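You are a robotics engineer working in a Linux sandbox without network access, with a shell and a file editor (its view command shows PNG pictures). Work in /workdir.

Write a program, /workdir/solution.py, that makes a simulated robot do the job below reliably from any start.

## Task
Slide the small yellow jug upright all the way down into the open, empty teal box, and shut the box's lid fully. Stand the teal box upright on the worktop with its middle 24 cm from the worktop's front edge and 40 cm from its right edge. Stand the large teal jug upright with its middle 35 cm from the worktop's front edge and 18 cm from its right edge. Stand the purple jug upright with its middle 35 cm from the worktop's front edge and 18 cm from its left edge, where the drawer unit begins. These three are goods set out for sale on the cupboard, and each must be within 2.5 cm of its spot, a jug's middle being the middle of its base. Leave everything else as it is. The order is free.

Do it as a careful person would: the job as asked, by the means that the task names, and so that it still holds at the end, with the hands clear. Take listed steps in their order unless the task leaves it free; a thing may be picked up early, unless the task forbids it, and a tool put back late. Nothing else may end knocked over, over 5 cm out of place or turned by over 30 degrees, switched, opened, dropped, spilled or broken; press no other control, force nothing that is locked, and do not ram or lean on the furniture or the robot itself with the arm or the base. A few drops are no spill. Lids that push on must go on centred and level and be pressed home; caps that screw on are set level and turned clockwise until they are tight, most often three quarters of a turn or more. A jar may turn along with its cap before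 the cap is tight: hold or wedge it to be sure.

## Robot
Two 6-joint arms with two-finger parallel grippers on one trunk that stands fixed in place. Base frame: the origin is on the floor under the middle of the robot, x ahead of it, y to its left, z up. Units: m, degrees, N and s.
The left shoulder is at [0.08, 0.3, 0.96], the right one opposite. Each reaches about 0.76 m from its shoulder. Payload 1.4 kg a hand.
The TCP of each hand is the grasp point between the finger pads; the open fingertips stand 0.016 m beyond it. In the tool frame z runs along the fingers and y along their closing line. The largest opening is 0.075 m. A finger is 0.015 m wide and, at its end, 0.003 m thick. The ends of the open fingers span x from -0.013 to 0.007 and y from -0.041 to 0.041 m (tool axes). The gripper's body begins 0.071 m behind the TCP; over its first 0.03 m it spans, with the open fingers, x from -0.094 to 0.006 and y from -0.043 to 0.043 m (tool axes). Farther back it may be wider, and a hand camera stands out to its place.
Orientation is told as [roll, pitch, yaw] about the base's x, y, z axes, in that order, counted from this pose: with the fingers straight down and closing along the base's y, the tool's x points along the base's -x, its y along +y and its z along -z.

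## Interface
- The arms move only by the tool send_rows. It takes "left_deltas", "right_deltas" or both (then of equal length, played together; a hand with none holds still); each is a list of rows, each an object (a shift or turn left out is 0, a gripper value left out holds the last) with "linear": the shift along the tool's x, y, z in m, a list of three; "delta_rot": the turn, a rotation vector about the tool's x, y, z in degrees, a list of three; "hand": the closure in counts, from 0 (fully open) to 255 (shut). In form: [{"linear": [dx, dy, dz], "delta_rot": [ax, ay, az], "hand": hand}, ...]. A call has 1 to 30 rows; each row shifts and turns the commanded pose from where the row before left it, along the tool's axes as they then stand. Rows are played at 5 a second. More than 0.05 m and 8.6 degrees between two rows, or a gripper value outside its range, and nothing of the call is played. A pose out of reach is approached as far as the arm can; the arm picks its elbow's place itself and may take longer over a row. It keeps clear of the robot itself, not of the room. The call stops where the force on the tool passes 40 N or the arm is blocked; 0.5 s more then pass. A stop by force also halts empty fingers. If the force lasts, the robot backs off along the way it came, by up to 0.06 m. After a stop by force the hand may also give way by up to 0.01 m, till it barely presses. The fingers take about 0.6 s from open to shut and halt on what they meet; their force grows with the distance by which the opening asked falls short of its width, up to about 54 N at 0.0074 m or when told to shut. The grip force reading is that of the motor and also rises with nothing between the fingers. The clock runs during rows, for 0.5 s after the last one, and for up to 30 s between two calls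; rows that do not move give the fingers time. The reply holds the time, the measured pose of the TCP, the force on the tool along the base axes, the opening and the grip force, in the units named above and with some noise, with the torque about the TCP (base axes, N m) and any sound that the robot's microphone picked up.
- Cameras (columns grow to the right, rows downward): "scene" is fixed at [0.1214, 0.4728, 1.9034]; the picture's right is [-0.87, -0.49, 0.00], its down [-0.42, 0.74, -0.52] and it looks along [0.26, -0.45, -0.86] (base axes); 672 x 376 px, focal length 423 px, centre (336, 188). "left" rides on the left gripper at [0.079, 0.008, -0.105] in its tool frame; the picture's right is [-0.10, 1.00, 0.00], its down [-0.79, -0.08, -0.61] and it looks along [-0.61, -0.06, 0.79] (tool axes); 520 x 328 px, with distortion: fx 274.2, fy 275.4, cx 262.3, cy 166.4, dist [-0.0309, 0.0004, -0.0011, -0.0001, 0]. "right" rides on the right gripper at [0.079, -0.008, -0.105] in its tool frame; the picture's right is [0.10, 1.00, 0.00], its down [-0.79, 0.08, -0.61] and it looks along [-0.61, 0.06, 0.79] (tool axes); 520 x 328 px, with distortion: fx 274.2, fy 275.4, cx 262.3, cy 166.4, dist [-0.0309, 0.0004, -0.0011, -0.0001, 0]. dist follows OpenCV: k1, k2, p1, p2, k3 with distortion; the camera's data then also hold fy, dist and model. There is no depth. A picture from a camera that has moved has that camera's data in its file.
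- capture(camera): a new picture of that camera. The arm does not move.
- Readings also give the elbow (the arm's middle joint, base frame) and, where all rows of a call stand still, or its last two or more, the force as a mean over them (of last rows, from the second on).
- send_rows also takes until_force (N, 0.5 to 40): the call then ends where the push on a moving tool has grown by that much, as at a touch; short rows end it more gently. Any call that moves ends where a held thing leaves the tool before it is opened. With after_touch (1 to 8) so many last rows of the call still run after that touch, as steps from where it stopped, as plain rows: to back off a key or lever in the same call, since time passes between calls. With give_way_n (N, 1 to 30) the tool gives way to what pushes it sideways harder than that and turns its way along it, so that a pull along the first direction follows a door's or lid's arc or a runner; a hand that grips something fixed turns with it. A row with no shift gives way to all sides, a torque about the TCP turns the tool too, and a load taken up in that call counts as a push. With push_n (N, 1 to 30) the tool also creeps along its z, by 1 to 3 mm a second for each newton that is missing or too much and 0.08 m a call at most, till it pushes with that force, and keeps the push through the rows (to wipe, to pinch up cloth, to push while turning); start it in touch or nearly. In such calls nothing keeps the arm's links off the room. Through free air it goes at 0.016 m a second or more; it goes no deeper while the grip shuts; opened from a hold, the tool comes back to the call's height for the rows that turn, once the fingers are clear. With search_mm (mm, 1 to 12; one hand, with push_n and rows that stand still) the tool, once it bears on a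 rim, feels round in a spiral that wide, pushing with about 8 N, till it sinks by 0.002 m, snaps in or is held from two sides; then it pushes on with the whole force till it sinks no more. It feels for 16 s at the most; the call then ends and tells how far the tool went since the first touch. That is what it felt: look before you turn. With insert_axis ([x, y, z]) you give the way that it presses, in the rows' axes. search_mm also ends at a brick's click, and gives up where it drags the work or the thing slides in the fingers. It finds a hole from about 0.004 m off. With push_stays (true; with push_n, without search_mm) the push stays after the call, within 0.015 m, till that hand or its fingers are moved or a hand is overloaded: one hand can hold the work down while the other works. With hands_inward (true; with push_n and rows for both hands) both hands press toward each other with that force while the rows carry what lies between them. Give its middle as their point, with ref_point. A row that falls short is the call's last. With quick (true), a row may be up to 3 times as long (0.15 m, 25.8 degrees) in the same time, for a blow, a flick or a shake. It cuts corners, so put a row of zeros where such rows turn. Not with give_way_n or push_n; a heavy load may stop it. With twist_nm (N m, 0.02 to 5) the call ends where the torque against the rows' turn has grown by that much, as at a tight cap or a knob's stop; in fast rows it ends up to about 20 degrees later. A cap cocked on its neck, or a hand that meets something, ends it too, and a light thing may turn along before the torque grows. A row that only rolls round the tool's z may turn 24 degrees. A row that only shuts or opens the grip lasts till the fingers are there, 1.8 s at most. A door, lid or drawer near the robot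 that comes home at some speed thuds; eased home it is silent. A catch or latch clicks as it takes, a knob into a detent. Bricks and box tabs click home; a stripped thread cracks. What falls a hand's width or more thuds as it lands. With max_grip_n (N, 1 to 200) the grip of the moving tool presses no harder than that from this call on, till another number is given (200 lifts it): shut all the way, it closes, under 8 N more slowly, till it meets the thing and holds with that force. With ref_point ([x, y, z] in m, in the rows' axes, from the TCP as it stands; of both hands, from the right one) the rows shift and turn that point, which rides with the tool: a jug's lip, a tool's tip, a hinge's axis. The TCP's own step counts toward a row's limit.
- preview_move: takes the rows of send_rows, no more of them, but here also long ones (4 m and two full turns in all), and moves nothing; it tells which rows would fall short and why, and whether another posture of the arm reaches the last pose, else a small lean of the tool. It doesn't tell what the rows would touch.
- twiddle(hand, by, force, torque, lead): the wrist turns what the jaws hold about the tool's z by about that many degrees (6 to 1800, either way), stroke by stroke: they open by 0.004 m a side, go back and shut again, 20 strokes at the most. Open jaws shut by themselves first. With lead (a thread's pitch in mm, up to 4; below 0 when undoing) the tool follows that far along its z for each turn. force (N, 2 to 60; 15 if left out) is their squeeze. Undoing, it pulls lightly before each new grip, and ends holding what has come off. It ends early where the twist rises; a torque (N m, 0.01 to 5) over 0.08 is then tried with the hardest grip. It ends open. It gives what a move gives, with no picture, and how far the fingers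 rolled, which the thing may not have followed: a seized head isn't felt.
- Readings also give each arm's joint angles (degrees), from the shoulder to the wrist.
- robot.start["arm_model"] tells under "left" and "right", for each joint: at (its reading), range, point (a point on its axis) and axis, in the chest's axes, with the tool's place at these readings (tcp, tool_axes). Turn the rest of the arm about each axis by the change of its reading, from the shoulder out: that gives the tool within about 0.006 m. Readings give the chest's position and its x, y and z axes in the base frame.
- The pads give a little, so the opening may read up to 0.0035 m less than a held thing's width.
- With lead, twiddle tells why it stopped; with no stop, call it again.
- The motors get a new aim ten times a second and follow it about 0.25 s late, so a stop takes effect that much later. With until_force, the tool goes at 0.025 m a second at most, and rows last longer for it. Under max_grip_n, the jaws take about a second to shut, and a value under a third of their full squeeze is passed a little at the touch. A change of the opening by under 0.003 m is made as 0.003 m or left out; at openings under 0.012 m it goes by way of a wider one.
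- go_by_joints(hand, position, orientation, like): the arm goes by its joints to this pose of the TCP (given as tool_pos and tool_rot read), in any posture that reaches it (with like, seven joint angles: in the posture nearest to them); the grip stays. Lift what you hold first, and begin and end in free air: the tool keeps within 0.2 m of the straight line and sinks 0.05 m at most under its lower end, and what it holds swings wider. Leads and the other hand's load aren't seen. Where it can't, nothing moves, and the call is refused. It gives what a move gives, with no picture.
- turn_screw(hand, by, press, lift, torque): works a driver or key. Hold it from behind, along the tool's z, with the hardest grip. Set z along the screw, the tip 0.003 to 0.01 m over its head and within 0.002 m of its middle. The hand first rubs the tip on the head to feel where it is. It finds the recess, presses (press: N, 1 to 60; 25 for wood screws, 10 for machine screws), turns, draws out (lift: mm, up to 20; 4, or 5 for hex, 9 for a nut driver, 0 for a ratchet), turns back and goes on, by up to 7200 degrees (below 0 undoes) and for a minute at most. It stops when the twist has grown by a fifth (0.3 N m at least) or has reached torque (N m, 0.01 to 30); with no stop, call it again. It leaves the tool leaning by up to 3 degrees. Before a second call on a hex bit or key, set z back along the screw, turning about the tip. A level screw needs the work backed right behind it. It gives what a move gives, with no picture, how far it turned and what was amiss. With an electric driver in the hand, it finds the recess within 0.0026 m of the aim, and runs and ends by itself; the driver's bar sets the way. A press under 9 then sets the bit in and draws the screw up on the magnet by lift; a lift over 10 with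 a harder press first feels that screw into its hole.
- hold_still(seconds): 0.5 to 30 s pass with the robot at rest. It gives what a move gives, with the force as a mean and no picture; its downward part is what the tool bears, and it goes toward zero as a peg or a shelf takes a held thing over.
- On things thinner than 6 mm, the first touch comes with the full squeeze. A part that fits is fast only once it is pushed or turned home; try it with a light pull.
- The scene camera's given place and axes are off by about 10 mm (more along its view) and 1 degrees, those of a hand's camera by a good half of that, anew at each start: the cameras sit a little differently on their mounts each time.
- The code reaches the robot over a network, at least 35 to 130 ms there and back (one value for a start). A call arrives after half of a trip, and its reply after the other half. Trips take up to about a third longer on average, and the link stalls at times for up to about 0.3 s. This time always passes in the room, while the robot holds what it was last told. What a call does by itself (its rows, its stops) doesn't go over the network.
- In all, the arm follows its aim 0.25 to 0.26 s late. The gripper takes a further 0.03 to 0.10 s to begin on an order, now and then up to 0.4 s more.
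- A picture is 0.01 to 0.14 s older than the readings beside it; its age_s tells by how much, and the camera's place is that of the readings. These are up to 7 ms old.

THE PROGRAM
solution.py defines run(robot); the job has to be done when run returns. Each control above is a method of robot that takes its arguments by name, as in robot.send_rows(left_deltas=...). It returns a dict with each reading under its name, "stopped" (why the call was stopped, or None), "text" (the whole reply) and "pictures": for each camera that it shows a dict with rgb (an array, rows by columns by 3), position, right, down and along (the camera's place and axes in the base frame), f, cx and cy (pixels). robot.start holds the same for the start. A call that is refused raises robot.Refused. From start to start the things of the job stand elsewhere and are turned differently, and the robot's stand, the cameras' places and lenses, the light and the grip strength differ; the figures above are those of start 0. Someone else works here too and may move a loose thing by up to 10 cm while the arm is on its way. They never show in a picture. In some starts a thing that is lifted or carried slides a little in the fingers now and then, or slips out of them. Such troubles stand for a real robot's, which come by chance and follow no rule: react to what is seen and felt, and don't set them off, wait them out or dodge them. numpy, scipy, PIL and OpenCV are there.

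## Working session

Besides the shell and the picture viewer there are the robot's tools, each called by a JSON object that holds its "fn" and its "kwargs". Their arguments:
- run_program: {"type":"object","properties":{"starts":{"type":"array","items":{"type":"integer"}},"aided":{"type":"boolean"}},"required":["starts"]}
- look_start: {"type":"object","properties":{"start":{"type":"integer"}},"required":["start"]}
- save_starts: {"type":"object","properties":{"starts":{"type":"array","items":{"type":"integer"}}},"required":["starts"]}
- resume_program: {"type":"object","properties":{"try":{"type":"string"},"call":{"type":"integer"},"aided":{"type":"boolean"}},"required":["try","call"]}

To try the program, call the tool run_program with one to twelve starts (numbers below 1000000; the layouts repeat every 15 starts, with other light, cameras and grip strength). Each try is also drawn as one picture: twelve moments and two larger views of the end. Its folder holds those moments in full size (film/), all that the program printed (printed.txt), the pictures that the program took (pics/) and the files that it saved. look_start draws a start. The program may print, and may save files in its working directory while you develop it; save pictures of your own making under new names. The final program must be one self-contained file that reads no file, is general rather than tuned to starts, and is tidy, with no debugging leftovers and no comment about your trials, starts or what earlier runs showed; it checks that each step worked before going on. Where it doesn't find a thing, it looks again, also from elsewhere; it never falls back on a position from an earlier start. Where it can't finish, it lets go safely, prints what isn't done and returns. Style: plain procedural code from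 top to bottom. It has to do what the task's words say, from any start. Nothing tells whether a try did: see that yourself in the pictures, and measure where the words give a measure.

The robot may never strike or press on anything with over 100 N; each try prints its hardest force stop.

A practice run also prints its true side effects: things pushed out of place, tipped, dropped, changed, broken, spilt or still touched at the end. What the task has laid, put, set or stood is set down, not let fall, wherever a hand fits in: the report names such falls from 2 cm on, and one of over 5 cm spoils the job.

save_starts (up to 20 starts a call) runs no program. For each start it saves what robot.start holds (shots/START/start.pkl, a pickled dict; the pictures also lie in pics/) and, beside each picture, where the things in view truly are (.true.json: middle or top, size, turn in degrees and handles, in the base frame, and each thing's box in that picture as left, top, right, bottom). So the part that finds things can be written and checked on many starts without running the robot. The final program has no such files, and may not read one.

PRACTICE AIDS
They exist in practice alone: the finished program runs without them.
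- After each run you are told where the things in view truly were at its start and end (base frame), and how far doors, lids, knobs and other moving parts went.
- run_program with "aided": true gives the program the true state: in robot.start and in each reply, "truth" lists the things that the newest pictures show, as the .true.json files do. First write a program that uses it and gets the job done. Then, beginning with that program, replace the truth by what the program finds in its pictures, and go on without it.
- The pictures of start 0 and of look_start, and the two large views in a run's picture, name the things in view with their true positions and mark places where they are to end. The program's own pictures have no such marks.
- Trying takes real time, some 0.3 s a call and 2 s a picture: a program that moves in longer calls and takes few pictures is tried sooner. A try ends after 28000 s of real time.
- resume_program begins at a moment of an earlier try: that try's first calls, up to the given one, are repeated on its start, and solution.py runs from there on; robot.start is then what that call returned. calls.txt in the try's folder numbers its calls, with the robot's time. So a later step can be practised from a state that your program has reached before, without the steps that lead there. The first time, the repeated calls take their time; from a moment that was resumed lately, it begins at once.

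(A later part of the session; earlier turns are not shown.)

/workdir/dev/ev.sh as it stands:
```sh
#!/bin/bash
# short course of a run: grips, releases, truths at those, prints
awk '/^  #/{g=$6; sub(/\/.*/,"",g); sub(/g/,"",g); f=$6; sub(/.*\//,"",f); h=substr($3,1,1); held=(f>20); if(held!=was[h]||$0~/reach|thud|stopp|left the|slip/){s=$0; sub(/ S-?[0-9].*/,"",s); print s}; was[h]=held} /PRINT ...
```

```bash
cd /workdir && ls && cat build.sh && wc -l src/*.py && dev/ev.sh runs/019_start209 | head -80
```

```text
build.sh
dev
exp
m0.png
m12.png
m6.png
pics
runs
shots
solution.py
src
src_old
src_v1
src_v2
start0
tab.py
z.png
z1.png
#!/bin/bash
# build.sh [final | EXPERIMENT.py]
cd /workdir
{ for f in src/[a-y]_*.py; do cat $f; echo; echo; done; } | sed -e :a -e '/^\n*$/{$d;N;ba' -e '}' > solution.py
if [ "$1" != final ]; then echo >> solution.py; [ -n "$1" ] && cat $1 >> solution.py; cat src/z_dev.py >> solution.py; fi
python3 -c "import ast;ast.parse(open('solution.py').read())"; wc -l solution.py
  226 src/a_geom.py
  529 src/b_vision.py
  250 src/c_motion.py
   70 src/d_look.py
  476 src/e_task.py
   75 src/z_dev.py
 1626 total
  #28 t33 r3 (0.467,-0.319,0.967,0.0,62.5) F-2,-1,0 g11.9/59 
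  #31 t40 r3 (0.689,-0.275,0.969,-0.0,62.4) F1,-0,0 g74.8/0 
  #46 t58 r3 (0.573,-0.131,1.015,69.9,54.6) F-1,0,0 g63.2/60 
  #55 t71 r3 (0.499,-0.381,1.015,1.0,53.6) F0,-1,-0 g75.1/0 
  #70 t90 l3 (0.568,0.063,1.049,0.1,58.0) F-1,-0,0 g2.4/59 
  #76 t99 l3 (0.493,-0.069,1.051,-4.8,58.3) F0,-0,0 g30.3/0 
  #93 t120 r3 (0.498,-0.384,1.021,14.9,54.2) F-1,-0,0 g62.6/58 
  #113 t155 r3 (0.537,-0.127,1.044,-4.1,45.8) F0,-0,1 g65.6/0 
  #129 t178 r3 (0.495,-0.072,1.048,-5.1,64.9) F-0,1,1 g2.4/59 
  #134 t184 r14 (0.573,-0.035,1.093,2.4,69.4) F1,1,-0 g0.0/42 stopped in row 8 (right hand): the held thing left the tool; the commanded 
PRINT Trouble: the box is not in the right hand.
  #137 t186 r3 (0.573,-0.035,1.093,2.4,69.4) F1,1,0 g29.9/0 
  #157 t210 r3 (0.535,-0.039,1.050,-4.0,64.8) F-4,-3,-1 g2.4/59 
  #166 t222 r3 (0.632,-0.004,1.052,10.2,64.4) F0,0,0 g30.3/0 
  #175 t239 r3 (0.474,-0.097,1.060,14.2,41.7) F-4,-3,-3 g0.0/37 
  #178 t249 r11 (0.634,-0.025,1.074,25.9,75.8) F10,4,5 g0.0/36  thud
  #180 t254 r3 (0.625,-0.030,1.120,25.7,70.6) F1,0,0 g75.1/0 
  #199 t273 l3 (0.446,0.154,0.951,0.1,61.9) F0,-0,2 g11.6/59 
  #202 t280 l3 (0.689,0.167,0.953,-0.0,61.8) F1,-0,0 g75.1/0 
PRINT Done.
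```

```bash
cd /workdir && cat src/a_geom.py src/b_vision.py
```

```text
"""Pack the yellow jug into its box and set the box and the two larger jugs out on their spots."""
import cv2
import numpy as np

# ---------------------------------------------------------------- the job and its sizes (m)
TOP = 0.87                                  # height of the worktop
DEPTH, WIDTH = 0.57, 0.80                   # its size
SPOTS = {"teal": (0.35, 0.18), "box": (0.24, 0.40), "purple": (0.35, WIDTH - 0.18)}  # from the front and right edges
NEAR_ENOUGH, ALLOWED = 0.014, 0.025
JUGS = {"yellow": (0.045, 0.150, 0.032),    # radius of the base, height, radius of the lid
        "purple": (0.051, 0.175, 0.036),
        "teal": (0.057, 0.205, 0.0395)}
BOX_L, BOX_W, BOX_H = 0.0735, 0.0525, 0.19  # half length, half width, height of the walls
HINGE = np.array([0.0, -0.052, 0.193])      # in the box's frame, along its x
LID, FLAP, LID_OPEN = 0.102, 0.019, 134.0
THINGS = ("teal", "purple", "yellow", "box")
SIDE, OTHER = {"left": 1, "right": -1}, {"left": "right", "right": "left"}
UP = np.array([0.0, 0.0, 1.0])
DOWN_POSE = np.diag([-1.0, 1.0, -1.0])

# The arm: shoulder offset, upper arm, forearm, wrist link, and the TCP seen from the wrist's centre.
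SHOULDER, UPPER, FORE, WRIST = 0.02, 0.264, 0.2523, 0.074
WRIST_TO_TCP = np.array([0.044, 0.0, 0.1668])
JOINTS_LOW, JOINTS_HIGH = np.array([-100, -60, 8, -74, -88, -118]), np.array([100, 110, 150, 101.8, 88, 118])

# What is estimated from the pictures, with the doubt about each figure at the start:
# the scene camera's error (turn, shift); each arm's errors (joints, camera turn and shift, shoulder shift and
# lean, finger shift); the joints' play in the newest picture; each thing's pose (x, y, z, two leans, heading).
PLAY = np.radians([0.25, 0.2, 0.2, 0.3, 0.3, 0.4])
ARM_DOUBT = np.r_[np.radians([0.7, 0.8, 1.0, 2.5, 2.5, 2.5, 0.6, 0.6, 0.6]), [0.005] * 3, [0.005] * 3,
                  np.radians([0.4, 0.5]), [0.002] * 3]
ANYWHERE = np.array([0.1, 0.1, 0.0002, 0.001, 0.001, 0.5])
DOUBTS = {"scene": np.r_[np.radians([0.6, 0.6, 0.6]), 0.01, 0.01, 0.012], "left": ARM_DOUBT, "right": ARM_DOUBT,
          "play": PLAY, "top": ANYWHERE * [1, 1, 1, 1, 1, 0.004], **{name: ANYWHERE for name in THINGS}}
ENDS = np.cumsum([len(doubt) for doubt in DOUBTS.values()])
SLOT = {name: slice(end - len(DOUBTS[name]), end) for name, end in zip(DOUBTS, ENDS)}

LABELS = {"teal": "teal jug", "purple": "purple jug", "yellow": "yellow jug", "box": "box"}

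world = {}      # the robot, its newest readings and everything found so far


class Trouble(Exception):
    """A step did not work."""


# ---------------------------------------------------------------- geometry
def turn(vector):
    """Rotation matrix of a rotation vector in radians."""
    return cv2.Rodrigues(np.asarray(vector, float))[0]


def turn_vector(matrix):
    return cv2.Rodrigues(np.ascontiguousarray(matrix))[0].ravel()


def about(axis, degrees):
    """Rotation matrices about the x, y or z axis (0, 1, 2), for one angle or an array of them."""
    angle = np.radians(degrees)
    i, j = (axis + 1) % 3, (axis + 2) % 3
    matrix = np.zeros(np.shape(angle) + (3, 3))
    matrix[..., axis, axis] = 1
    matrix[..., i, i] = matrix[..., j, j] = np.cos(angle)
    matrix[..., j, i], matrix[..., i, j] = np.sin(angle), -np.sin(angle)
    return matrix


def tool_axes(heading, tilt):
    """Fingers that close level and lean by tilt from straight down toward heading."""
    return about(2, heading) @ about(1, -np.asarray(tilt)) @ DOWN_POSE


def direction(heading):
    return about(2, heading)[..., 0]


def heading_of(vector):
    return np.degrees(np.arctan2(vector[..., 1], vector[..., 0]))


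def wrap(degrees):
    return (degrees + 180) % 360 - 180


def ramp(value, zero, one):
    return np.clip((value - zero) / (one - zero), 0, 1)


def on_top(xy, height=0.0):
    return np.array([xy[0], xy[1], TOP + height])


# ---------------------------------------------------------------- the arms
def joints_for(hand, point, axes):
    """Joint angles (degrees) that put the TCP at these poses; out of reach, the elbow's angle falls below 0."""
    wrist = point - axes @ WRIST_TO_TCP - world["shoulder"][hand]
    swing = heading_of(wrist)
    local = about(2, -swing) @ axes
    pitch = np.arctan2(local[..., 0, 2], -local[..., 2, 2])
    out = np.hypot(wrist[..., 0], wrist[..., 1]) - SHOULDER - WRIST * np.sin(pitch)
    up = wrist[..., 2] + WRIST * np.cos(pitch)
    cosine = (out ** 2 + up ** 2 - UPPER ** 2 - FORE ** 2) / (2 * UPPER * FORE)
    bend = np.arccos(np.clip(cosine, -1, 1)) - 3 * np.clip(cosine - 1, 0, 0.3)
    lean = np.arctan2(out, up) - np.arctan2(FORE * np.sin(bend), UPPER + FORE * np.cos(bend))
    return np.degrees(np.stack([np.radians(swing), lean, bend, np.pi - pitch - lean - bend,
                                -np.arcsin(np.clip(local[..., 1, 2], -1, 1)),
                                np.arctan2(local[..., 1, 0], local[..., 1, 1])], -1))


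def arm_at(hand, q):
    """TCP, tool axes and the corners of the arm (shoulder, elbow, wrist, hand) for these joint angles."""
    corners = [world["shoulder"][hand] + SHOULDER * direction(q[..., 0])]
    for count, length in ((2, UPPER), (3, FORE), (4, WRIST)):
        link = about(2, q[..., 0]) @ about(1, q[..., 1:count].sum(-1))
        corners.append(corners[-1] + length * link[..., 2])
    axes = link @ about(0, q[..., 4]) @ about(2, q[..., 5])
    return corners[-1] + axes @ WRIST_TO_TCP, axes, np.stack(corners, -2)


def read_pose(hand):
    roll, pitch, yaw = world["reading"][hand + "_tool_rot"]
    return np.array(world["reading"][hand + "_tool_pos"]), about(2, yaw) @ about(1, pitch) @ about(0, roll) @ DOWN_POSE


def true_pose(hand, q, error):
    """Where a hand with these errors truly is when its joints read q."""
    point, axes, _ = arm_at(hand, q + np.degrees(error[:6]))
    lean, shoulder = turn([*error[15:17], 0]), world["shoulder"][hand]
    return shoulder + error[12:15] + lean @ (point - shoulder + axes @ error[17:]), lean @ axes


def joints_to_read(hand, point, axes):
    """The joint readings at which a hand truly has these poses, and the least room left to a joint's end."""
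    error, shoulder = world["x"][SLOT[hand]], world["shoulder"][hand]
    lean = turn([*error[15:17], 0])
    q = joints_for(hand, shoulder + (point - axes @ error[17:] - shoulder - error[12:15]) @ lean, lean.T @ axes)
    q = q - np.degrees(error[:6])
    return q, np.minimum(q - JOINTS_LOW, JOINTS_HIGH - q).min(-1)


def hand_pose(hand):
    return true_pose(hand, joints_for(hand, *read_pose(hand)), world["x"][SLOT[hand]])


def finger_gap(hand):
    return world["reading"][hand + "_finger_gap"]


def hand_hulls(gap):
    """Point sets, in the tool's frame, whose convex hulls make up the fingers and the gripper's body."""
    finger = np.vstack([lattice([-0.008, 0.007], [0, 0.004], [0.017]), lattice([-0.04, 0.009], [0, 0.028], [-0.064])])
    finger = finger + [0, gap / 2, 0]
    return [finger, finger * [1, -1, 1], lattice([-0.08, 0.009], [-0.055, 0.055], [-0.066, -0.095])]


# ---------------------------------------------------------------- shapes of the things
def place_of(name):
    """Middle of a thing's base, and its heading: that of a jug's handle or the box's long side."""
    state = world["x"][SLOT[name]]
    return state[:3].copy(), wrap(np.degrees(state[5]))


def others(*names):
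    return [name for name in THINGS if name in world["known"] and name not in names]


def axes_of(name, x=None):
    state = (world["x"] if x is None else x)[SLOT[name]]
    return turn([*state[3:5], 0]) @ about(2, np.degrees(state[5]))


def jug_radius(name, z):
    radius, height, _ = JUGS[name]
    return radius * np.interp(z / height, [0, 0.32, 0.7, 0.74, 0.79, 0.834], [0.962, 0.962, 0.797, 0.76, 0.68, 0.63])


def handle_line(name, count=16):
    """Points along the middle of a jug's handle, in the jug's frame."""
    radius, height, _ = JUGS[name]
    steps = np.linspace(0, 1, count)
    knots = [0, 0.15, 0.27, 0.57, 1]
    out = np.interp(steps, knots, [0.75 * radius, radius + 0.006, radius + 0.018, radius + 0.026, radius + 0.018])
    return np.stack([out, 0 * out, height * np.interp(steps, knots, [0.872, 0.872, 0.815, 0.62, 0.355])], 1)


def lid_axes(angle):
    """Axes of the box's lid in the box's frame: along the hinge, away from it, and out of its outer face."""
    return about(0, angle)


def lattice(*ranges):
    return np.stack(np.meshgrid(*ranges, indexing="ij"), -1).reshape(-1, len(ranges)).astype(float)


def hulls(name):
    """Point sets, in the thing's frame, whose convex hulls make up its shape."""
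    if name == "box":
        lid = lattice([-BOX_L, BOX_L], [0, LID], [0, -0.4 * FLAP]) @ lid_axes(world["lid"]).T + HINGE
        return [lattice([-BOX_L, BOX_L], [-BOX_W, BOX_W], [0, BOX_H]), lid]
    radius, height, lid = JUGS[name]
    ring = direction(np.arange(0, 360, 30))
    return [np.vstack([ring * radius, ring * radius + 0.3 * height * UP, ring * lid + (height + 0.003) * UP])]


def distance_to(name, points):
    """Distance of points from a thing's surface."""
    middle, heading = place_of(name)
    local = (points - middle) @ about(2, heading)

    def to_block(p, centre, half):
        gap = np.abs(p - centre) - half
        return np.linalg.norm(np.maximum(gap, 0), axis=-1) + np.minimum(gap.max(-1), 0)

    if name == "box":
        on_lid = (local - HINGE) @ lid_axes(world["lid"])
        return np.minimum.reduce([to_block(local, BOX_H / 2 * UP, [BOX_L, BOX_W, BOX_H / 2]),
                                  to_block(on_lid, [0, LID / 2, 0], [BOX_L, LID / 2, 0.001]),
                                  to_block(on_lid, [0, LID, -FLAP / 2], [BOX_L, 0.001, FLAP / 2])])
    radius, height, lid = JUGS[name]
    side = np.hypot(local[..., 0], local[..., 1]) - np.maximum(jug_radius(name, local[..., 2]) + 0.002, lid)
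    above = local[..., 2] - height - 0.003
    body = np.hypot(np.maximum(side, 0), np.maximum(above, 0)) + np.minimum(np.maximum(side, above), 0)
    handle = to_block(local, [radius + 0.006, 0, 0.63 * height], [0.02, 0, 0.25 * height]) - 0.006
    return np.minimum(body, handle)


# ---------------------------------------------------------------- pictures
def make_view(camera, picture):
    """A picture with its camera and with maps that tell how much each pixel looks like each material."""
    rgb = picture["rgb"].astype(np.float32)
    pixels = rgb[::4, ::4].reshape(-1, 3)
    level = pixels.mean(1)
    grey = pixels[(level >= np.percentile(level, 45)) & (np.ptp(pixels, axis=1) < 0.3 * level)]
    white = np.median(grey, axis=0) if len(grey) > 50 else np.full(3, np.percentile(level, 70), np.float32)
    image = cv2.GaussianBlur(rgb / white, (0, 0), 0.8)
    red, green, blue = image.transpose(2, 0, 1)
    light = image.mean(2)
    a, b = red - (green + blue) / 2, (green - blue) * 0.866
    hue, strength = np.degrees(np.arctan2(b, a)), np.hypot(a, b) / (light + 0.12)

    def hue_near(centre, width):
        return ramp(np.abs(wrap(hue - centre)), width + 12, width)

    maps = {"yellow": hue_near(46, 14) * ramp(strength, 0.3, 0.6),
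            "teal": hue_near(182, 18) * ramp(strength, 0.15, 0.4),
            "purple": hue_near(-42, 20) * ramp(strength, 0.12, 0.35),
            "card": hue_near(40, 16) * ramp(strength, 0.1, 0.2) * ramp(strength, 0.75, 0.55),
            "dark": ramp(light, 0.5, 0.3), "light": light}
    maps["black"] = maps["dark"] * (1 - np.maximum.reduce([maps[k] for k in ("yellow", "teal", "purple", "card")]))
    maps["top"] = 5 * light
    maps.update({name + " lid": np.maximum(maps[name], maps["dark"]) for name in JUGS})
    left, _, right = np.linalg.svd(np.array([picture["right"], picture["down"], picture["along"]]).T)
    place, axes = np.array(picture["position"], float), left @ right
    if camera != "scene":
        point, tool = read_pose(camera)
        place, axes = (place - point) @ tool, tool.T @ axes
    return {"camera": camera, "image": image, "maps": maps, "play": np.zeros(6), "mount": (place, axes), "fits": {},
            "joints": {hand: joints_for(hand, *read_pose(hand)) for hand in SIDE},
            "gaps": {hand: finger_gap(hand) for hand in SIDE},
            "focus": np.array([picture["f"], picture.get("fy", picture["f"])]),
            "centre": np.array([picture["cx"], picture["cy"]]) - 0.5, "lens": picture.get("dist", np.zeros(5))}


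def hand_in(view, hand, x=None):
    """True pose of a hand when a picture was taken."""
    play = view["play"] if x is None else x[SLOT["play"]]
    q = view["joints"][hand] + np.degrees(play) * (hand == view["camera"])
    return true_pose(hand, q, (world["x"] if x is None else x)[SLOT[hand]])


def eye_of(view, x=None):
    """True place and axes of a picture's camera."""
    error = (world["x"] if x is None else x)[SLOT[view["camera"]]]
    place, axes = view["mount"]
    if view["camera"] == "scene":
        return place + error[3:], turn(error[:3]) @ axes
    point, tool = hand_in(view, view["camera"], x)
    return point + tool @ (place + error[9:12]), tool @ turn(error[6:9]) @ axes


def project(view, eye, points):
    local = (points - eye[0]) @ eye[1]
    u, v = (np.clip(local[..., i] / np.maximum(local[..., 2], 0.005), -2.5, 2.5) for i in (0, 1))
    k1, k2, p1, p2 = view["lens"][:4]
    r2 = u * u + v * v
    scale = 1 + k1 * r2 + k2 * r2 * r2
    return np.stack([u * scale + 2 * p1 * u * v + p2 * (r2 + 2 * u * u),
                     v * scale + p1 * (r2 + 2 * v * v) + 2 * p2 * u * v], -1) * view["focus"] + view["centre"]


def sample(image, pixels, outside=0.0):
    flat = pixels.astype(np.float32).reshape(-1, pixels.shape[-2], 2)
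    parts = [cv2.remap(image, flat[i:i + 30000], None, cv2.INTER_LINEAR, borderValue=outside)
             for i in range(0, len(flat), 30000)]
    return np.concatenate(parts).reshape(pixels.shape[:-1] + image.shape[2:])


def open_sight(view, eye, name="top", behind_too=False):
    """1 where neither the robot nor a nearer thing hides the named thing, else 0."""
    shapes = [hull @ axes_of(other).T + place_of(other)[0] for other in others(name) for hull in hulls(other)]
    if name != "top" and not behind_too:
        away = np.linalg.norm(place_of(name)[0] + 0.09 * UP - eye[0]) * (name in world["known"])
        shapes = [points for points in shapes if np.linalg.norm((points.min(0) + points.max(0)) / 2 - eye[0]) < away]
    for hand in SIDE:
        point, axes = hand_in(view, hand)
        shapes += [hull @ axes.T + point for hull in hand_hulls(view["gaps"][hand])]
        if hand != view["camera"]:
            corners = np.vstack([arm_at(hand, view["joints"][hand])[2], point + axes @ [-0.044, 0, -0.11]])
            ball = 0.045 * np.vstack([np.eye(3), -np.eye(3)])
            shapes += [np.vstack([a + ball, b + ball]) for a, b in zip(corners, corners[1:])]
            shapes.append(lattice([0, 0.095], [-0.015, 0.015], [-0.12, -0.09]) @ axes.T + point)
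    clear = np.ones(view["image"].shape[:2], np.float32)
    for points in shapes:
< truncated lines 314-477 >
.../ 4) ** 2 + miss ** 2)
            normal = slopes.T @ (slopes * weights[:, None]) + np.diag(doubt ** -2.0)
            change = change - np.linalg.solve(normal, slopes.T @ (weights * miss) + change / doubt ** 2)
    pixel = np.linalg.norm(middle + 0.1 * UP - eye[0]) / view["focus"][0]
    good = valid & (np.abs(misses(change)) < max(1.2, 0.0012 / pixel))
    if good.sum() < (10 if name == "top" else max(22, 0.42 * in_sight.sum())):
        return None
    return {"middle": middle + change[3:], "axes": turn(change[:3]) @ axes, "points": edges[0][good],
            "found": found[good], "normals": normals[good], "noise": 4.0 if name == "top" else max(1.2, 0.002 / pixel),
            "strong": good.sum() >= max(40, 0.6 * in_sight.sum()), "share": good.sum() / max(in_sight.sum(), 1)}


def camera_doubt(view):
    """How uncertain the direction of a picture's camera still is, in radians."""
    x = world["x"].copy()
    x[SLOT["play"]] = 0
    axes, used = eye_of(view, x)[1], np.arange(len(x))[SLOT[view["camera"]]]
    slopes = np.stack([turn_vector(eye_of(view, x + 1e-4 * np.eye(len(x))[i])[1] @ axes.T) for i in used], 1) / 1e-4
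    return np.sqrt(np.trace(slopes @ world["cover"][np.ix_(used, used)] @ slopes.T)) + 0.006


def locate(view, name, shaky):
    """Fit a thing in a picture: where it is thought to be, and, if it stands, wherever its colours show nearby."""
    eye, (middle, heading) = eye_of(view), place_of(name)
    clear = open_sight(view, eye, name)
    if name == "top":
        first = int(np.clip(2 * shaky * view["focus"][0], 4, 12))
        return fit_pose(view, eye, name, middle, axes_of(name), np.array([0.003] * 3 + [0.006, 0.006, 0.003]), clear,
                        (first, 4, 3))
    away = np.linalg.norm(middle + 0.1 * UP - eye[0])
    first = int(np.clip(0.014 * view["focus"][0] / away, 5, 24))
    lean = 0.1 if name in world["held"] else shaky
    doubt = np.array([lean, lean, 0.25 if name == "box" else 1e-4, 0.02, 0.02, shaky * away + 0.002 + 0.05 * lean])
    guesses = [(middle, axes_of(name) @ about(2, 0 if name == "box" else -heading))]
    if name in world["held"]:
        point, tool = hand_in(view, world["held"][name][0])
        for swing in (turn(np.radians(degrees) * tool[:, 1]) for degrees in (-18, -9, 9, 18)):
            guesses.append((point + swing @ (middle - point), swing @ guesses[0][1]))
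    else:
        span = np.arange(-0.13, 0.131, 0.01)
        middles = middle + lattice(span, span, np.linspace(-1.2, 1.2, 5) * shaky * away if shaky * away > 0.012 else [0])
        turns = np.array([0, -14, 14, -28, 28] if name == "box" else [0])
        scores = np.array([match_scores(view, eye, name, middles, (heading + t) * (name == "box"), clear)
                           - 0.2 * np.linalg.norm(middles - middle, axis=1) - 0.001 * abs(t) for t in turns])
        row, column = np.unravel_index(scores.argmax(), scores.shape)
        if scores[row, column] < 0.02:
            return None
        if scores[row, column] > 0.1:
            guesses.append((middles[column], about(2, (heading + turns[row]) * (name == "box"))))
    fits = [fit_pose(view, eye, name, *guess, doubt, clear, (first, int(0.6 * first) + 1, 4, 3, 3)) for guess in guesses]
    return max((fit for fit in fits if fit), key=lambda fit: len(fit["points"]) * fit["share"], default=None)


# ---------------------------------------------------------------- the estimate
def loosened(cover, name, doubt):
    """The covariance with all that is known of one thing forgotten."""
    cover = cover.copy()
    cover[SLOT[name], :] = cover[:, SLOT[name]] = 0
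    cover[SLOT[name], SLOT[name]] = np.diag(np.square(doubt))
    return cover


def set_place(name, middle, heading, doubt=0.01):
    """Note that a thing now stands about here."""
    world["x"][SLOT[name]] = middle[0], middle[1], TOP, 0, 0, np.radians(heading)
    world["cover"] = loosened(world["cover"], name, np.minimum(DOUBTS[name], [doubt] * 5 + [10 * doubt]))
    world["known"].add(name)


def linearised(misses, names, x):
    miss = misses(x)
    slopes = np.zeros((len(miss), len(x)))
    for i in np.concatenate([np.arange(len(x))[SLOT[name]] for name in names]):
        slopes[:, i] = (misses(x + 1e-5 * np.eye(len(x))[i]) - miss) / 1e-5
    return miss - slopes @ x, slopes


def explained(model, x0, cover):
    """The estimate that best explains a linearised measurement, its covariance, and how badly it does."""
    miss, slopes = model
    known = np.linalg.inv(cover)
    normal = slopes.T @ slopes + known
    x = x0 - np.linalg.solve(normal, slopes.T @ (miss + slopes @ x0))
    return x, np.linalg.inv(normal), np.sum((miss + slopes @ x) ** 2) + (x - x0) @ known @ (x - x0)


def learn(view, fits):
    """Improve the estimate by the things fitted in a picture. Returns those that agree with the rest."""
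    def edge_misses(x, eye, name):
        fit, state = fits[name], x[SLOT[name]]
        axes = turn([*state[3:5], 0]) if name in JUGS else axes_of(name, x)
        pixels = project(view, eye, fit["points"] @ axes.T + state[:3])
        return np.sum((pixels - fit["found"]) * fit["normals"], 1) / fit["noise"]

    def misses(x):
        eye = eye_of(view, x)
        return np.concatenate([edge_misses(x, eye, name) for name in fits])

    x0, cover = world["x"].copy(), loosened(world["cover"], "play", PLAY)
    x0[SLOT["play"]] = 0
    for name in THINGS:
        cover[SLOT[name], SLOT[name]] += np.diag([0.0004, 0.0004, 0, 0, 0, 0.004]) ** 2
    while fits:
        names, loose, x = [view["camera"], "play", *fits], cover, x0
        movable = [name for name in fits if name != "top" and name not in world["held"]]
        for name in movable:
            loose = loosened(loose, name, ANYWHERE)
        for _ in range(3):
            model = linearised(misses, names, x)
            x = explained(model, x0, loose)[0]
        errors = {name: np.sqrt(np.mean(edge_misses(x, eye_of(view, x), name) ** 2)) for name in fits}
        worst = max(errors, key=errors.get)
        if errors[worst] > 1.0 or (x - x0) @ np.linalg.solve(loose, x - x0) > 60:
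            del fits[worst]
            continue
        x, spread, cost = explained(model, x0, cover)
        gains = {name: cost - explained(model, x0, loosened(cover, name, ANYWHERE))[2] for name in movable}
        moved = max(gains, key=gains.get, default=None)
        if moved and gains[moved] > 25:
            if fits[moved]["strong"]:
                cover = loosened(cover, moved, ANYWHERE)
            else:
                del fits[moved]
            continue
        world["x"], world["cover"], _ = explained(linearised(misses, names, x), x0, cover)
        view["play"] = world["x"][SLOT["play"]].copy()
        break
    return fits


def take(camera):
    return make_view(camera, world["robot"].capture(camera=camera)["pictures"][camera])


def study(view, names=THINGS + ("top",)):
    """Find things in a picture and learn from them."""
    shaky = camera_doubt(view)
    fits = {name: locate(view, name, shaky) for name in names if name in world["known"]}
    view["fits"] = learn(view, {name: fit for name, fit in fits.items() if fit})
    return view


def spot_things(views):
    """First places of the things not yet known, by their colours in all these pictures together."""
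    xs, ys = np.arange(0.28, 1.0, 0.0125), np.arange(-0.7, 0.55, 0.0125)
    middles = lattice(xs, ys, [TOP])
    for name in THINGS:
        if name in world["known"] or (name == "yellow" and world["packed"]):
            continue
        total = 0
        for view in views:
            eye = eye_of(view)
            clear = open_sight(view, eye, name)
            if name == "box" and "teal" in world["known"]:
                clear = np.minimum(clear, open_sight(view, eye))
            score = match_scores(view, eye, name, middles, 0, clear).reshape(len(xs), len(ys))
            size = 3 if view["camera"] == "scene" else 7
            total = total + cv2.dilate(score, np.ones((size, size), np.uint8)) + 0.2 * score
        for other in world["known"] - {"top"}:
            total[np.linalg.norm(middles - place_of(other)[0], axis=1).reshape(total.shape) < 0.08] = 0
        if total.max() > 0.45:
            set_place(name, middles[total.argmax()], 0 if name == "box" else 180, 0.04)


def learn_fingers(hand, views):
    """The open fingers are what stays dark in all pictures of a hand; their tips tell how its camera sits."""
    light = np.max([view["maps"]["light"] for view in views], axis=0)
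    view, tips, found = views[-1], np.array([[0.0055, -0.0395, 0.016], [0.0055, 0.0395, 0.016]]), []
    labels = cv2.connectedComponents(cv2.morphologyEx((light < 0.58).astype(np.uint8), cv2.MORPH_OPEN, np.ones((3, 3))))[1]
    fingers = np.isin(labels, [k for k in np.unique(labels[-1]) if k and np.sum(labels == k) > 4000])

    def tip_pixels(x):
        point, axes = hand_in(view, hand, x)
        return project(view, eye_of(view, x), point + tips @ axes.T)

    for u, v in np.round(tip_pixels(world["x"])).astype(int):
        rows, columns = np.nonzero(fingers[v - 45:v + 45, u - 45:u + 45])
        if len(rows) == 0 or rows.min() == 0:
            return False
        found.append([columns[rows <= rows.min() + 2].mean() + u - 45, rows.min() - 0.5 + v - 45])
    x = world["x"]
    for _ in range(3):
        x, cover, cost = explained(linearised(lambda x: (tip_pixels(x) - found).ravel() / 0.7, [hand], x),
                                   world["x"], world["cover"])
    if cost < 30:
        world["x"], world["cover"] = x, cover
    return cost < 30


def find_handle(name, views, trust=0.4):
    """Turn the estimate of a jug's handle to where the pictures show it; trust is the weight of the old one."""
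    headings = np.arange(-180, 180, 3.0)
    middle, line = place_of(name)[0], handle_line(name)[1:]
    points = middle + line @ np.swapaxes(about(2, headings), 1, 2)
    total = np.zeros(len(headings))
    for view in views:
        eye = eye_of(view)
        clear = open_sight(view, eye, name)
        body = np.zeros_like(clear)
        hull = project(view, eye, hulls(name)[0] + middle)
        cv2.fillConvexPoly(body, cv2.convexHull(np.round(hull).astype(np.int32)), 1)
        pixels = project(view, eye, points)
        beside = 0.011 * np.cross(UP, (middle - eye[0]) / np.linalg.norm((middle - eye[0])[:2]))
        light = view["maps"]["light"]
        flanks = np.minimum(*(sample(light, project(view, eye, points + side * beside)) for side in (1, -1)))
        darker = ramp(1 - sample(light, pixels) / (flanks + 1e-3), 0.05, 0.35)
        coloured = sample(view["maps"][name], pixels)
        in_front = np.sum((points - middle)[..., :2] * (eye[0] - points)[..., :2], -1) > 0
        vote = np.where(sample(body, pixels) > 0.5, in_front * (1.5 * darker - 0.5),
                        np.maximum(coloured, darker) * 1.6 - 1 + sample(view["maps"]["black"], pixels) * (1 - darker))
        total += np.mean(vote * sample(clear, pixels), 1) * (0.6 if view["camera"] == "scene" else 1)
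    total = total + 0.5 * (np.roll(total, 1) + np.roll(total, -1))
    total -= trust * ramp(np.abs(wrap(headings - place_of(name)[1])), 0, 30)
    world["x"][SLOT[name]][5] = np.radians(headings[total.argmax()])


def find_lid(views):
    """Turn the estimate of the box's lid to the angle that the pictures show; tells whether they show it."""
    angles = np.r_[0:12:1.5, 12:171:3]
    total, middle, axes = np.zeros(len(angles)), place_of("box")[0], axes_of("box")
    corners = np.array([[-1, -1, 0], [1, -1, 0], [1, 1, 0], [-1, 1, 0]])
    for view in views:
        eye = eye_of(view)
        clear = open_sight(view, eye, "box", behind_too=True)
        weight = clear * (np.linalg.norm(middle + HINGE - eye[0]) / view["focus"][0]) ** 2 / (2 * BOX_L * LID)

        def area(points):
            pixels = np.round(8 * project(view, eye, points @ axes.T + middle)).astype(np.int32)
            return cv2.fillConvexPoly(np.zeros(clear.shape, np.uint8), pixels, 1, shift=3) > 0

        mouth = area(corners * [BOX_L, BOX_W, 0] + BOX_H * UP)
        votes = {material: (view["maps"][material] - 0.5) * weight for material in ("teal", "card")}
        for k, lid in enumerate(lid_axes(angles)):
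            cover = area((corners * [BOX_L, LID / 2, 0] + [0, LID / 2, 0]) @ lid.T + HINGE)
            outer = lid[:, 2] @ ((eye[0] - middle) @ axes - HINGE) > 0
            total[k] += votes["teal" if outer else "card"][cover].sum() - votes["teal"][mouth & ~cover].sum()
    shown, best = total.max() - np.median(total) > 0.1, angles[total.argmax()]
    if shown and (best < 60 or abs(best - world["lid"]) > 15):
        world["lid"] = best
    return shown


def spot_worktop(views):
    """First place of the worktop: round the things, where its bright top gives way to something darker."""
    xs, ys = np.arange(0.15, 1.15, 0.002), np.arange(-0.8, 0.7, 0.002)
    points = lattice(xs, ys, [TOP]).reshape(len(xs), len(ys), 3)
    places = np.array([place_of(name)[0] for name in world["known"] - {"top"}])
    maps = []
    for view in views:
        eye = eye_of(view)
        pixels = project(view, eye, points)
        usable = open_sight(view, eye) * (1 - np.maximum.reduce([view["maps"][name] for name in JUGS]))
        maps.append((np.log(sample(view["maps"]["light"], pixels) + 0.15),
                     (sample(usable, pixels) > 0.9) & ((points - eye[0]) @ eye[1][:, 2] > 0.03)))

    def near_edge(axis, values, size, band):
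        """Where, along an axis, the brightness rises and then, one size on, falls."""
        total, count = 0, 0
        for light, usable in maps:
            light, usable = (m[:, band] if axis == 0 else m[band].T for m in (light, usable))
            both = np.roll(usable, 3, 0) & np.roll(usable, -3, 0)
            rise = sum(np.roll(light, -k, 0) - np.roll(light, k, 0) for k in (1, 2, 3)) / 3
            total, count = total + np.sum(np.clip(rise, -0.3, 0.3) * both, 1), count + both.sum(1)
        rise = cv2.GaussianBlur((total / (count + 30))[None], (0, 0), 1.5)[0]
        possible = (values < places[:, axis].min() - 0.02) & (values + size > places[:, axis].max() + 0.02)
        return values[np.argmax(np.where(possible, rise - np.interp(values + size, values, rise), -9))]

    front = near_edge(0, xs, DEPTH + 0.007, (ys > places[:, 1].min()) & (ys < places[:, 1].max())) + 0.007
    right = near_edge(1, ys, WIDTH - 0.002, (xs > front + 0.02) & (xs < front + DEPTH - 0.02)) - 0.002
    set_place("top", (front, right), 0, 0.012)


def begin(robot):
    start = robot.start
    chest = np.array(start["chest position"])
    world.update(robot=robot, reading=start, x=np.zeros(ENDS[-1]), known=set(), held={}, failed=[], packed=False,
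                 lid=LID_OPEN, cover=np.diag(np.concatenate(list(DOUBTS.values())) ** 2),
                 shoulder={hand: chest + start["arm_model"][hand]["point"][0] * np.array([1, 1, 0]) for hand in SIDE})
    world["command"] = {hand: read_pose(hand) for hand in SIDE}
```

```bash
cd /workdir && sed -n 85,260p src/b_vision.py
```

```text
            shapes.append(lattice([0, 0.095], [-0.015, 0.015], [-0.12, -0.09]) @ axes.T + point)
    clear = np.ones(view["image"].shape[:2], np.float32)
    for points in shapes:
        if ((points - eye[0]) @ eye[1][:, 2]).min() > 0.015:
            cv2.fillConvexPoly(clear, cv2.convexHull(np.round(project(view, eye, points)).astype(np.int32)), 0)
    clear[[0, -1]] = clear[:, [0, -1]] = 0
    return cv2.erode(clear, np.ones((3, 3), np.uint8))


# ---------------------------------------------------------------- finding a thing in a picture
def patches(name, eye):
    """Spots of a thing's coloured surfaces that face an eye given in its frame: (material, points, area of each)."""
    if name != "box":
        height = JUGS[name][1]
        around, z = lattice(np.arcsin(np.linspace(-0.85, 0.85, 7)),
                            np.r_[np.linspace(0.09, 0.79, 11) * height, height - 0.005]).T
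        points = direction(heading_of(eye) + np.degrees(around)) * jug_radius(name, z)[:, None] + z[:, None] * UP
        return [(name, points, 1.0)]
    across, along = np.linspace(-0.045, 0.045, 6), np.linspace(-0.065, 0.065, 7)
    lid = lid_axes(world["lid"])
    on_lid = lattice(along, across + 0.051, [0]) @ lid.T + HINGE
    faces = [("teal", on_lid, lid[:, 2], 3.5), ("card", on_lid, -lid[:, 2], 3.5),
             ("teal", np.vstack([lattice(along, [BOX_W], [0.012]),
                                 lattice([-0.062], [BOX_W], np.linspace(0.03, 0.18, 8))]), np.array([0, 1, 0]), 3)]
    if world["lid"] > 60:
        faces.append(("card", lattice(along, across, [BOX_H]), UP, 3.5))
    for end in (1, -1):
        points = lattice([end * BOX_L], across, np.linspace(0.008, 0.18, 11))
        printed = (np.abs(points[:, 1]) < 0.04) & (np.abs(points[:, 2] - 0.068) < 0.042)
        faces.append(("teal", points[~printed], np.array([end, 0, 0]), 3))
    seen = [(material, points, area * normal @ (eye - points[0]) / np.linalg.norm(eye - points[0]))
            for material, points, normal, area in faces]
    return [face for face in seen if face[2] > 0.1]


def match_scores(view, eye, name, middles, heading, clear):
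    """How well the picture's colours fit the thing at each of these places, from -1 to 1."""
    axes = about(2, heading)
    total, weight = np.zeros(len(middles)), 1e-6
    sights = heading_of(eye[0] - middles) // 12
    for sight in np.unique(sights):
        group = sights == sight
        faces = patches(name, (eye[0] - middles[group].mean(0)) @ axes)
        weight = sum(len(points) * area for _, points, area in faces) + 1e-6
        for material, points, area in faces:
            own = view["maps"][material]
            vote = (own - 0.7 * (1 - own) * (1 - view["maps"]["black"])) * clear
            pixels = project(view, eye, middles[group, None] + points @ axes.T)
            total[group] += area * sample(vote, pixels).sum(1) / weight
    return total


def outline(name, eye):
    """Edges of a thing as seen from an eye given in its frame: points, tangents (mm), outward ways, inner material."""
    edges = []

    def add(points, tangent, outward, material):
        edges.append((points, np.broadcast_to(tangent, points.shape), np.broadcast_to(outward, points.shape),
                      np.full(len(points), material, "U10")))

    x_axis, y_axis, _ = np.eye(3)
    if name == "top":
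        along, across = np.arange(0.03, WIDTH - 0.02, 0.02), np.arange(0.02, DEPTH - 0.02, 0.02)
        add(lattice([-0.007], along, [0]), 10 * y_axis, -x_axis, "top")
        add(lattice([DEPTH], along[::2], [0]), 20 * y_axis, x_axis, "top")
        add(lattice(across, [0.002], [0]), 10 * x_axis, -y_axis, "top")
        add(lattice(across, [WIDTH], [0]), 10 * x_axis, y_axis, "top")
    elif name == "box":
        away, dense = np.linalg.norm(eye), 1 + int(np.sum(np.hypot(eye[0], eye[1]) < np.array([0.25, 0.18])))
        along, across = np.linspace(-0.064, 0.064, 12), np.linspace(-0.044, 0.044, 10 * dense)
        heights = np.linspace(0.012, 0.182, 14 * dense)
        for end in (1, -1):
            if end * eye[0] > BOX_L + 0.12 * away:
                add(lattice([end * BOX_L], across, [0]), y_axis, -UP, "teal")
                if world["lid"] > 60:
                    add(lattice([end * BOX_L], across, [BOX_H - 0.0014]), y_axis, UP, "teal")
                add(lattice([end * BOX_L], [-BOX_W + 0.0015], heights), UP, -y_axis, "teal")
                if eye[1] < BOX_W + 0.05 * away or end > 0:
                    add(lattice([end * BOX_L], [BOX_W - 0.001], heights), UP, y_axis, "teal")
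        if -eye[0] > BOX_L + 0.3 * away:                        # the white panel printed on the near end
            add(lattice([-BOX_L], 0.6 * across[::2], [0.111]), y_axis, -UP, "teal")
            for side in (1, -1):
                add(lattice([-BOX_L], [side * 0.036], np.linspace(0.045, 0.1, 5)), UP, -side * y_axis, "teal")
        if eye[1] > BOX_W + 0.12 * away:                        # the left side, with its teal foot and band
            add(lattice(along, [BOX_W], [0]), x_axis, -UP, "teal")
            add(lattice([-0.048], [BOX_W], heights[3 * dense:]), UP, x_axis, "teal")
        if abs(eye[1]) > BOX_W + 0.2 * away and eye[0] < BOX_L:
            add(lattice([BOX_L], [np.sign(eye[1]) * BOX_W], np.linspace(0.05, 0.18, 6)), UP, x_axis, "any")
        if world["lid"] > 60 and eye[2] > BOX_H + 0.15 * away:
            add(lattice(along, [BOX_W - 0.002], [BOX_H]), x_axis, y_axis, "card")
            for end in (1, -1):
                add(lattice([end * (BOX_L - 0.002)], across, [BOX_H]), y_axis, end * x_axis, "card")
        lid = lid_axes(world["lid"])
        facing = lid[:, 2] @ (eye - HINGE) / np.linalg.norm(eye - HINGE)
        if abs(facing) > 0.2:
            for end in (1, -1) if abs(eye[0]) < 0.4 * away else ():
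                add(lattice([end * BOX_L], np.linspace(0.01, 0.09, 5), [0]) @ lid.T + HINGE, lid[:, 1], end * x_axis,
                    "teal" if facing > 0 else "card")
            if facing > 0 and eye[1] < -BOX_W:
                add(lattice(along, [0], [0]) + HINGE, x_axis, -lid[:, 1], "teal")
    else:
        radius, height, lid = JUGS[name]
        away, toward = np.hypot(eye[0], eye[1]), heading_of(eye)
        z = np.linspace(0.1, 0.81, 20) * height
        r, slope = jug_radius(name, z), (jug_radius(name, z + 0.003) - jug_radius(name, z - 0.003)) / 0.006
        cosine = (r + slope * (eye[2] - z)) / away
        z, r, slope, cosine = (values[np.abs(cosine) < 0.85] for values in (z, r, slope, cosine))
        for side in (1, -1):
            out = direction(toward + side * np.degrees(np.arccos(cosine)))
            add(out * r[:, None] + z[:, None] * UP, UP + out * slope[:, None], out, name)
            out = direction(toward + side * np.degrees(np.arccos(min(lid / away, 1))))
            add(out * (lid + 0.0003) + np.outer(height - np.array([0.009, 0.005, 0.001]), UP), UP, out, name + " lid")
        near = direction(toward + np.linspace(-55, 55, 12))
        rim = -near if eye[2] > height + 0.003 else near
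        for out, r, z, way, material in ((near, 0.97 * radius, 0, -1, "dark"),
                                         (near, 0.9 * lid, 0.834 * height, 1, name),
                                         (near, lid, height - 0.0127, -1, name + " lid"),
                                         (rim, lid - 0.0005, height + 0.0028, 1, name + " lid")):
            add(out * r + z * UP, np.cross(UP, out), way * UP, material)
    return [np.concatenate(column) for column in zip(*edges)] if edges else None


def find_edges(view, eye, edges, middle, axes, reach, clear):
    """For each point of an outline: the edge nearby in the picture, its normal, if it is found, if it is in sight."""
    points, tangents, outward, materials = edges
    points = points @ axes.T + middle
    pixels = project(view, eye, points)
    along = project(view, eye, points + 1e-3 * tangents @ axes.T) - pixels
    normals = along[:, ::-1] * [1, -1] / (np.linalg.norm(along, axis=1, keepdims=True) + 1e-9)
    normals *= np.sign(np.sum(normals * (project(view, eye, points + 1e-3 * outward @ axes.T) - pixels), 1))[:, None]
    steps = np.arange(-reach - 3, reach + 3.1, 0.5)
    probes = pixels[:, None] + steps[:, None] * normals[:, None] + np.linspace(-1, 1, 7)[:, None, None, None] * along[:, None]
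    colours = sample(view["image"], probes).mean(0)
    change = np.linalg.norm(colours[:, 7:-5] - colours[:, 5:-7], axis=2)
    inside = np.zeros(colours.shape[:2])
    for material in set(materials) - {"any"}:
        inside[materials == material] = sample(view["maps"][material], probes[:, materials == material]).mean(0)
    free = sample(clear, probes).min(0) * ((points - eye[0]) @ eye[1][:, 2] > 0.03)[:, None]
    hidden = sample(view["maps"]["black"], probes[3])[:, 12:] * (materials != "top")[:, None]
    fits = np.clip(inside[:, 2:-10] - inside[:, 11:-1] + 0.5 * (materials == "any")[:, None], 0, 1) * (1 - hidden)
    score = change * fits * free[:, 3:-9] * free[:, 9:-3] * np.exp(-0.5 * (steps[6:-6] / reach) ** 2)
    rows, best = np.arange(len(points)), np.clip(score.argmax(1), 1, score.shape[1] - 2)
    for _ in range(2):
        best += (change[rows, best + 1] > change[rows, best]) * 1 - (change[rows, best - 1] > change[rows, best])
        best = np.clip(best, 1, score.shape[1] - 2)
    before, peak, after = (change[rows, best + k] for k in (-1, 0, 1))
    offset = steps[6:-6][best] + 0.5 * np.clip(0.5 * (before - after) / np.minimum(before - 2 * peak + after, -1e-6), -1, 1)
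    return pixels + offset[:, None] * normals, normals, score.max(1) > 0.035, free[:, len(steps) // 2] > 0.5


def fit_pose(view, eye, name, middle, axes, doubt, clear, reaches):
    """Fit a thing's pose to its edges. doubt: how far each turn and shift may stray. None if it doesn't fit."""
    change = np.zeros(6)
    for reach in reaches:
        now = middle + change[3:], turn(change[:3]) @ axes
        edges = outline(name, (eye[0] - now[0]) @ now[1])
        if edges is None:
            return None
        found, normals, valid, in_sight = find_edges(view, eye, edges, *now, reach, clear)

        def misses(c):
            return np.sum((project(view, eye, edges[0] @ (turn(c[:3]) @ axes).T + middle + c[3:]) - found) * normals, 1)

        for _ in range(3):
            miss = misses(change)
            slopes = np.stack([misses(change + d) - miss for d in 1e-5 * np.eye(6)], 1) / 1e-5
            weights = valid / ((reach / 4) ** 2 + miss ** 2)
            normal = slopes.T @ (slopes * weights[:, None]) + np.diag(doubt ** -2.0)
            change = change - np.linalg.solve(normal, slopes.T @ (weights * miss) + change / doubt ** 2)
    pixel = np.linalg.norm(middle + 0.1 * UP - eye[0]) / view["focus"][0]
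    good = valid & (np.abs(misses(change)) < max(1.2, 0.0012 / pixel))
    if good.sum() < (10 if name == "top" else max(22, 0.42 * in_sight.sum())):
        return None
    return {"middle": middle + change[3:], "axes": turn(change[:3]) @ axes, "points": edges[0][good],
            "found": found[good], "normals": normals[good], "noise": 4.0 if name == "top" else max(1.2, 0.002 / pixel),
            "strong": good.sum() >= max(40, 0.6 * in_sight.sum()), "share": good.sum() / max(in_sight.sum(), 1)}
```

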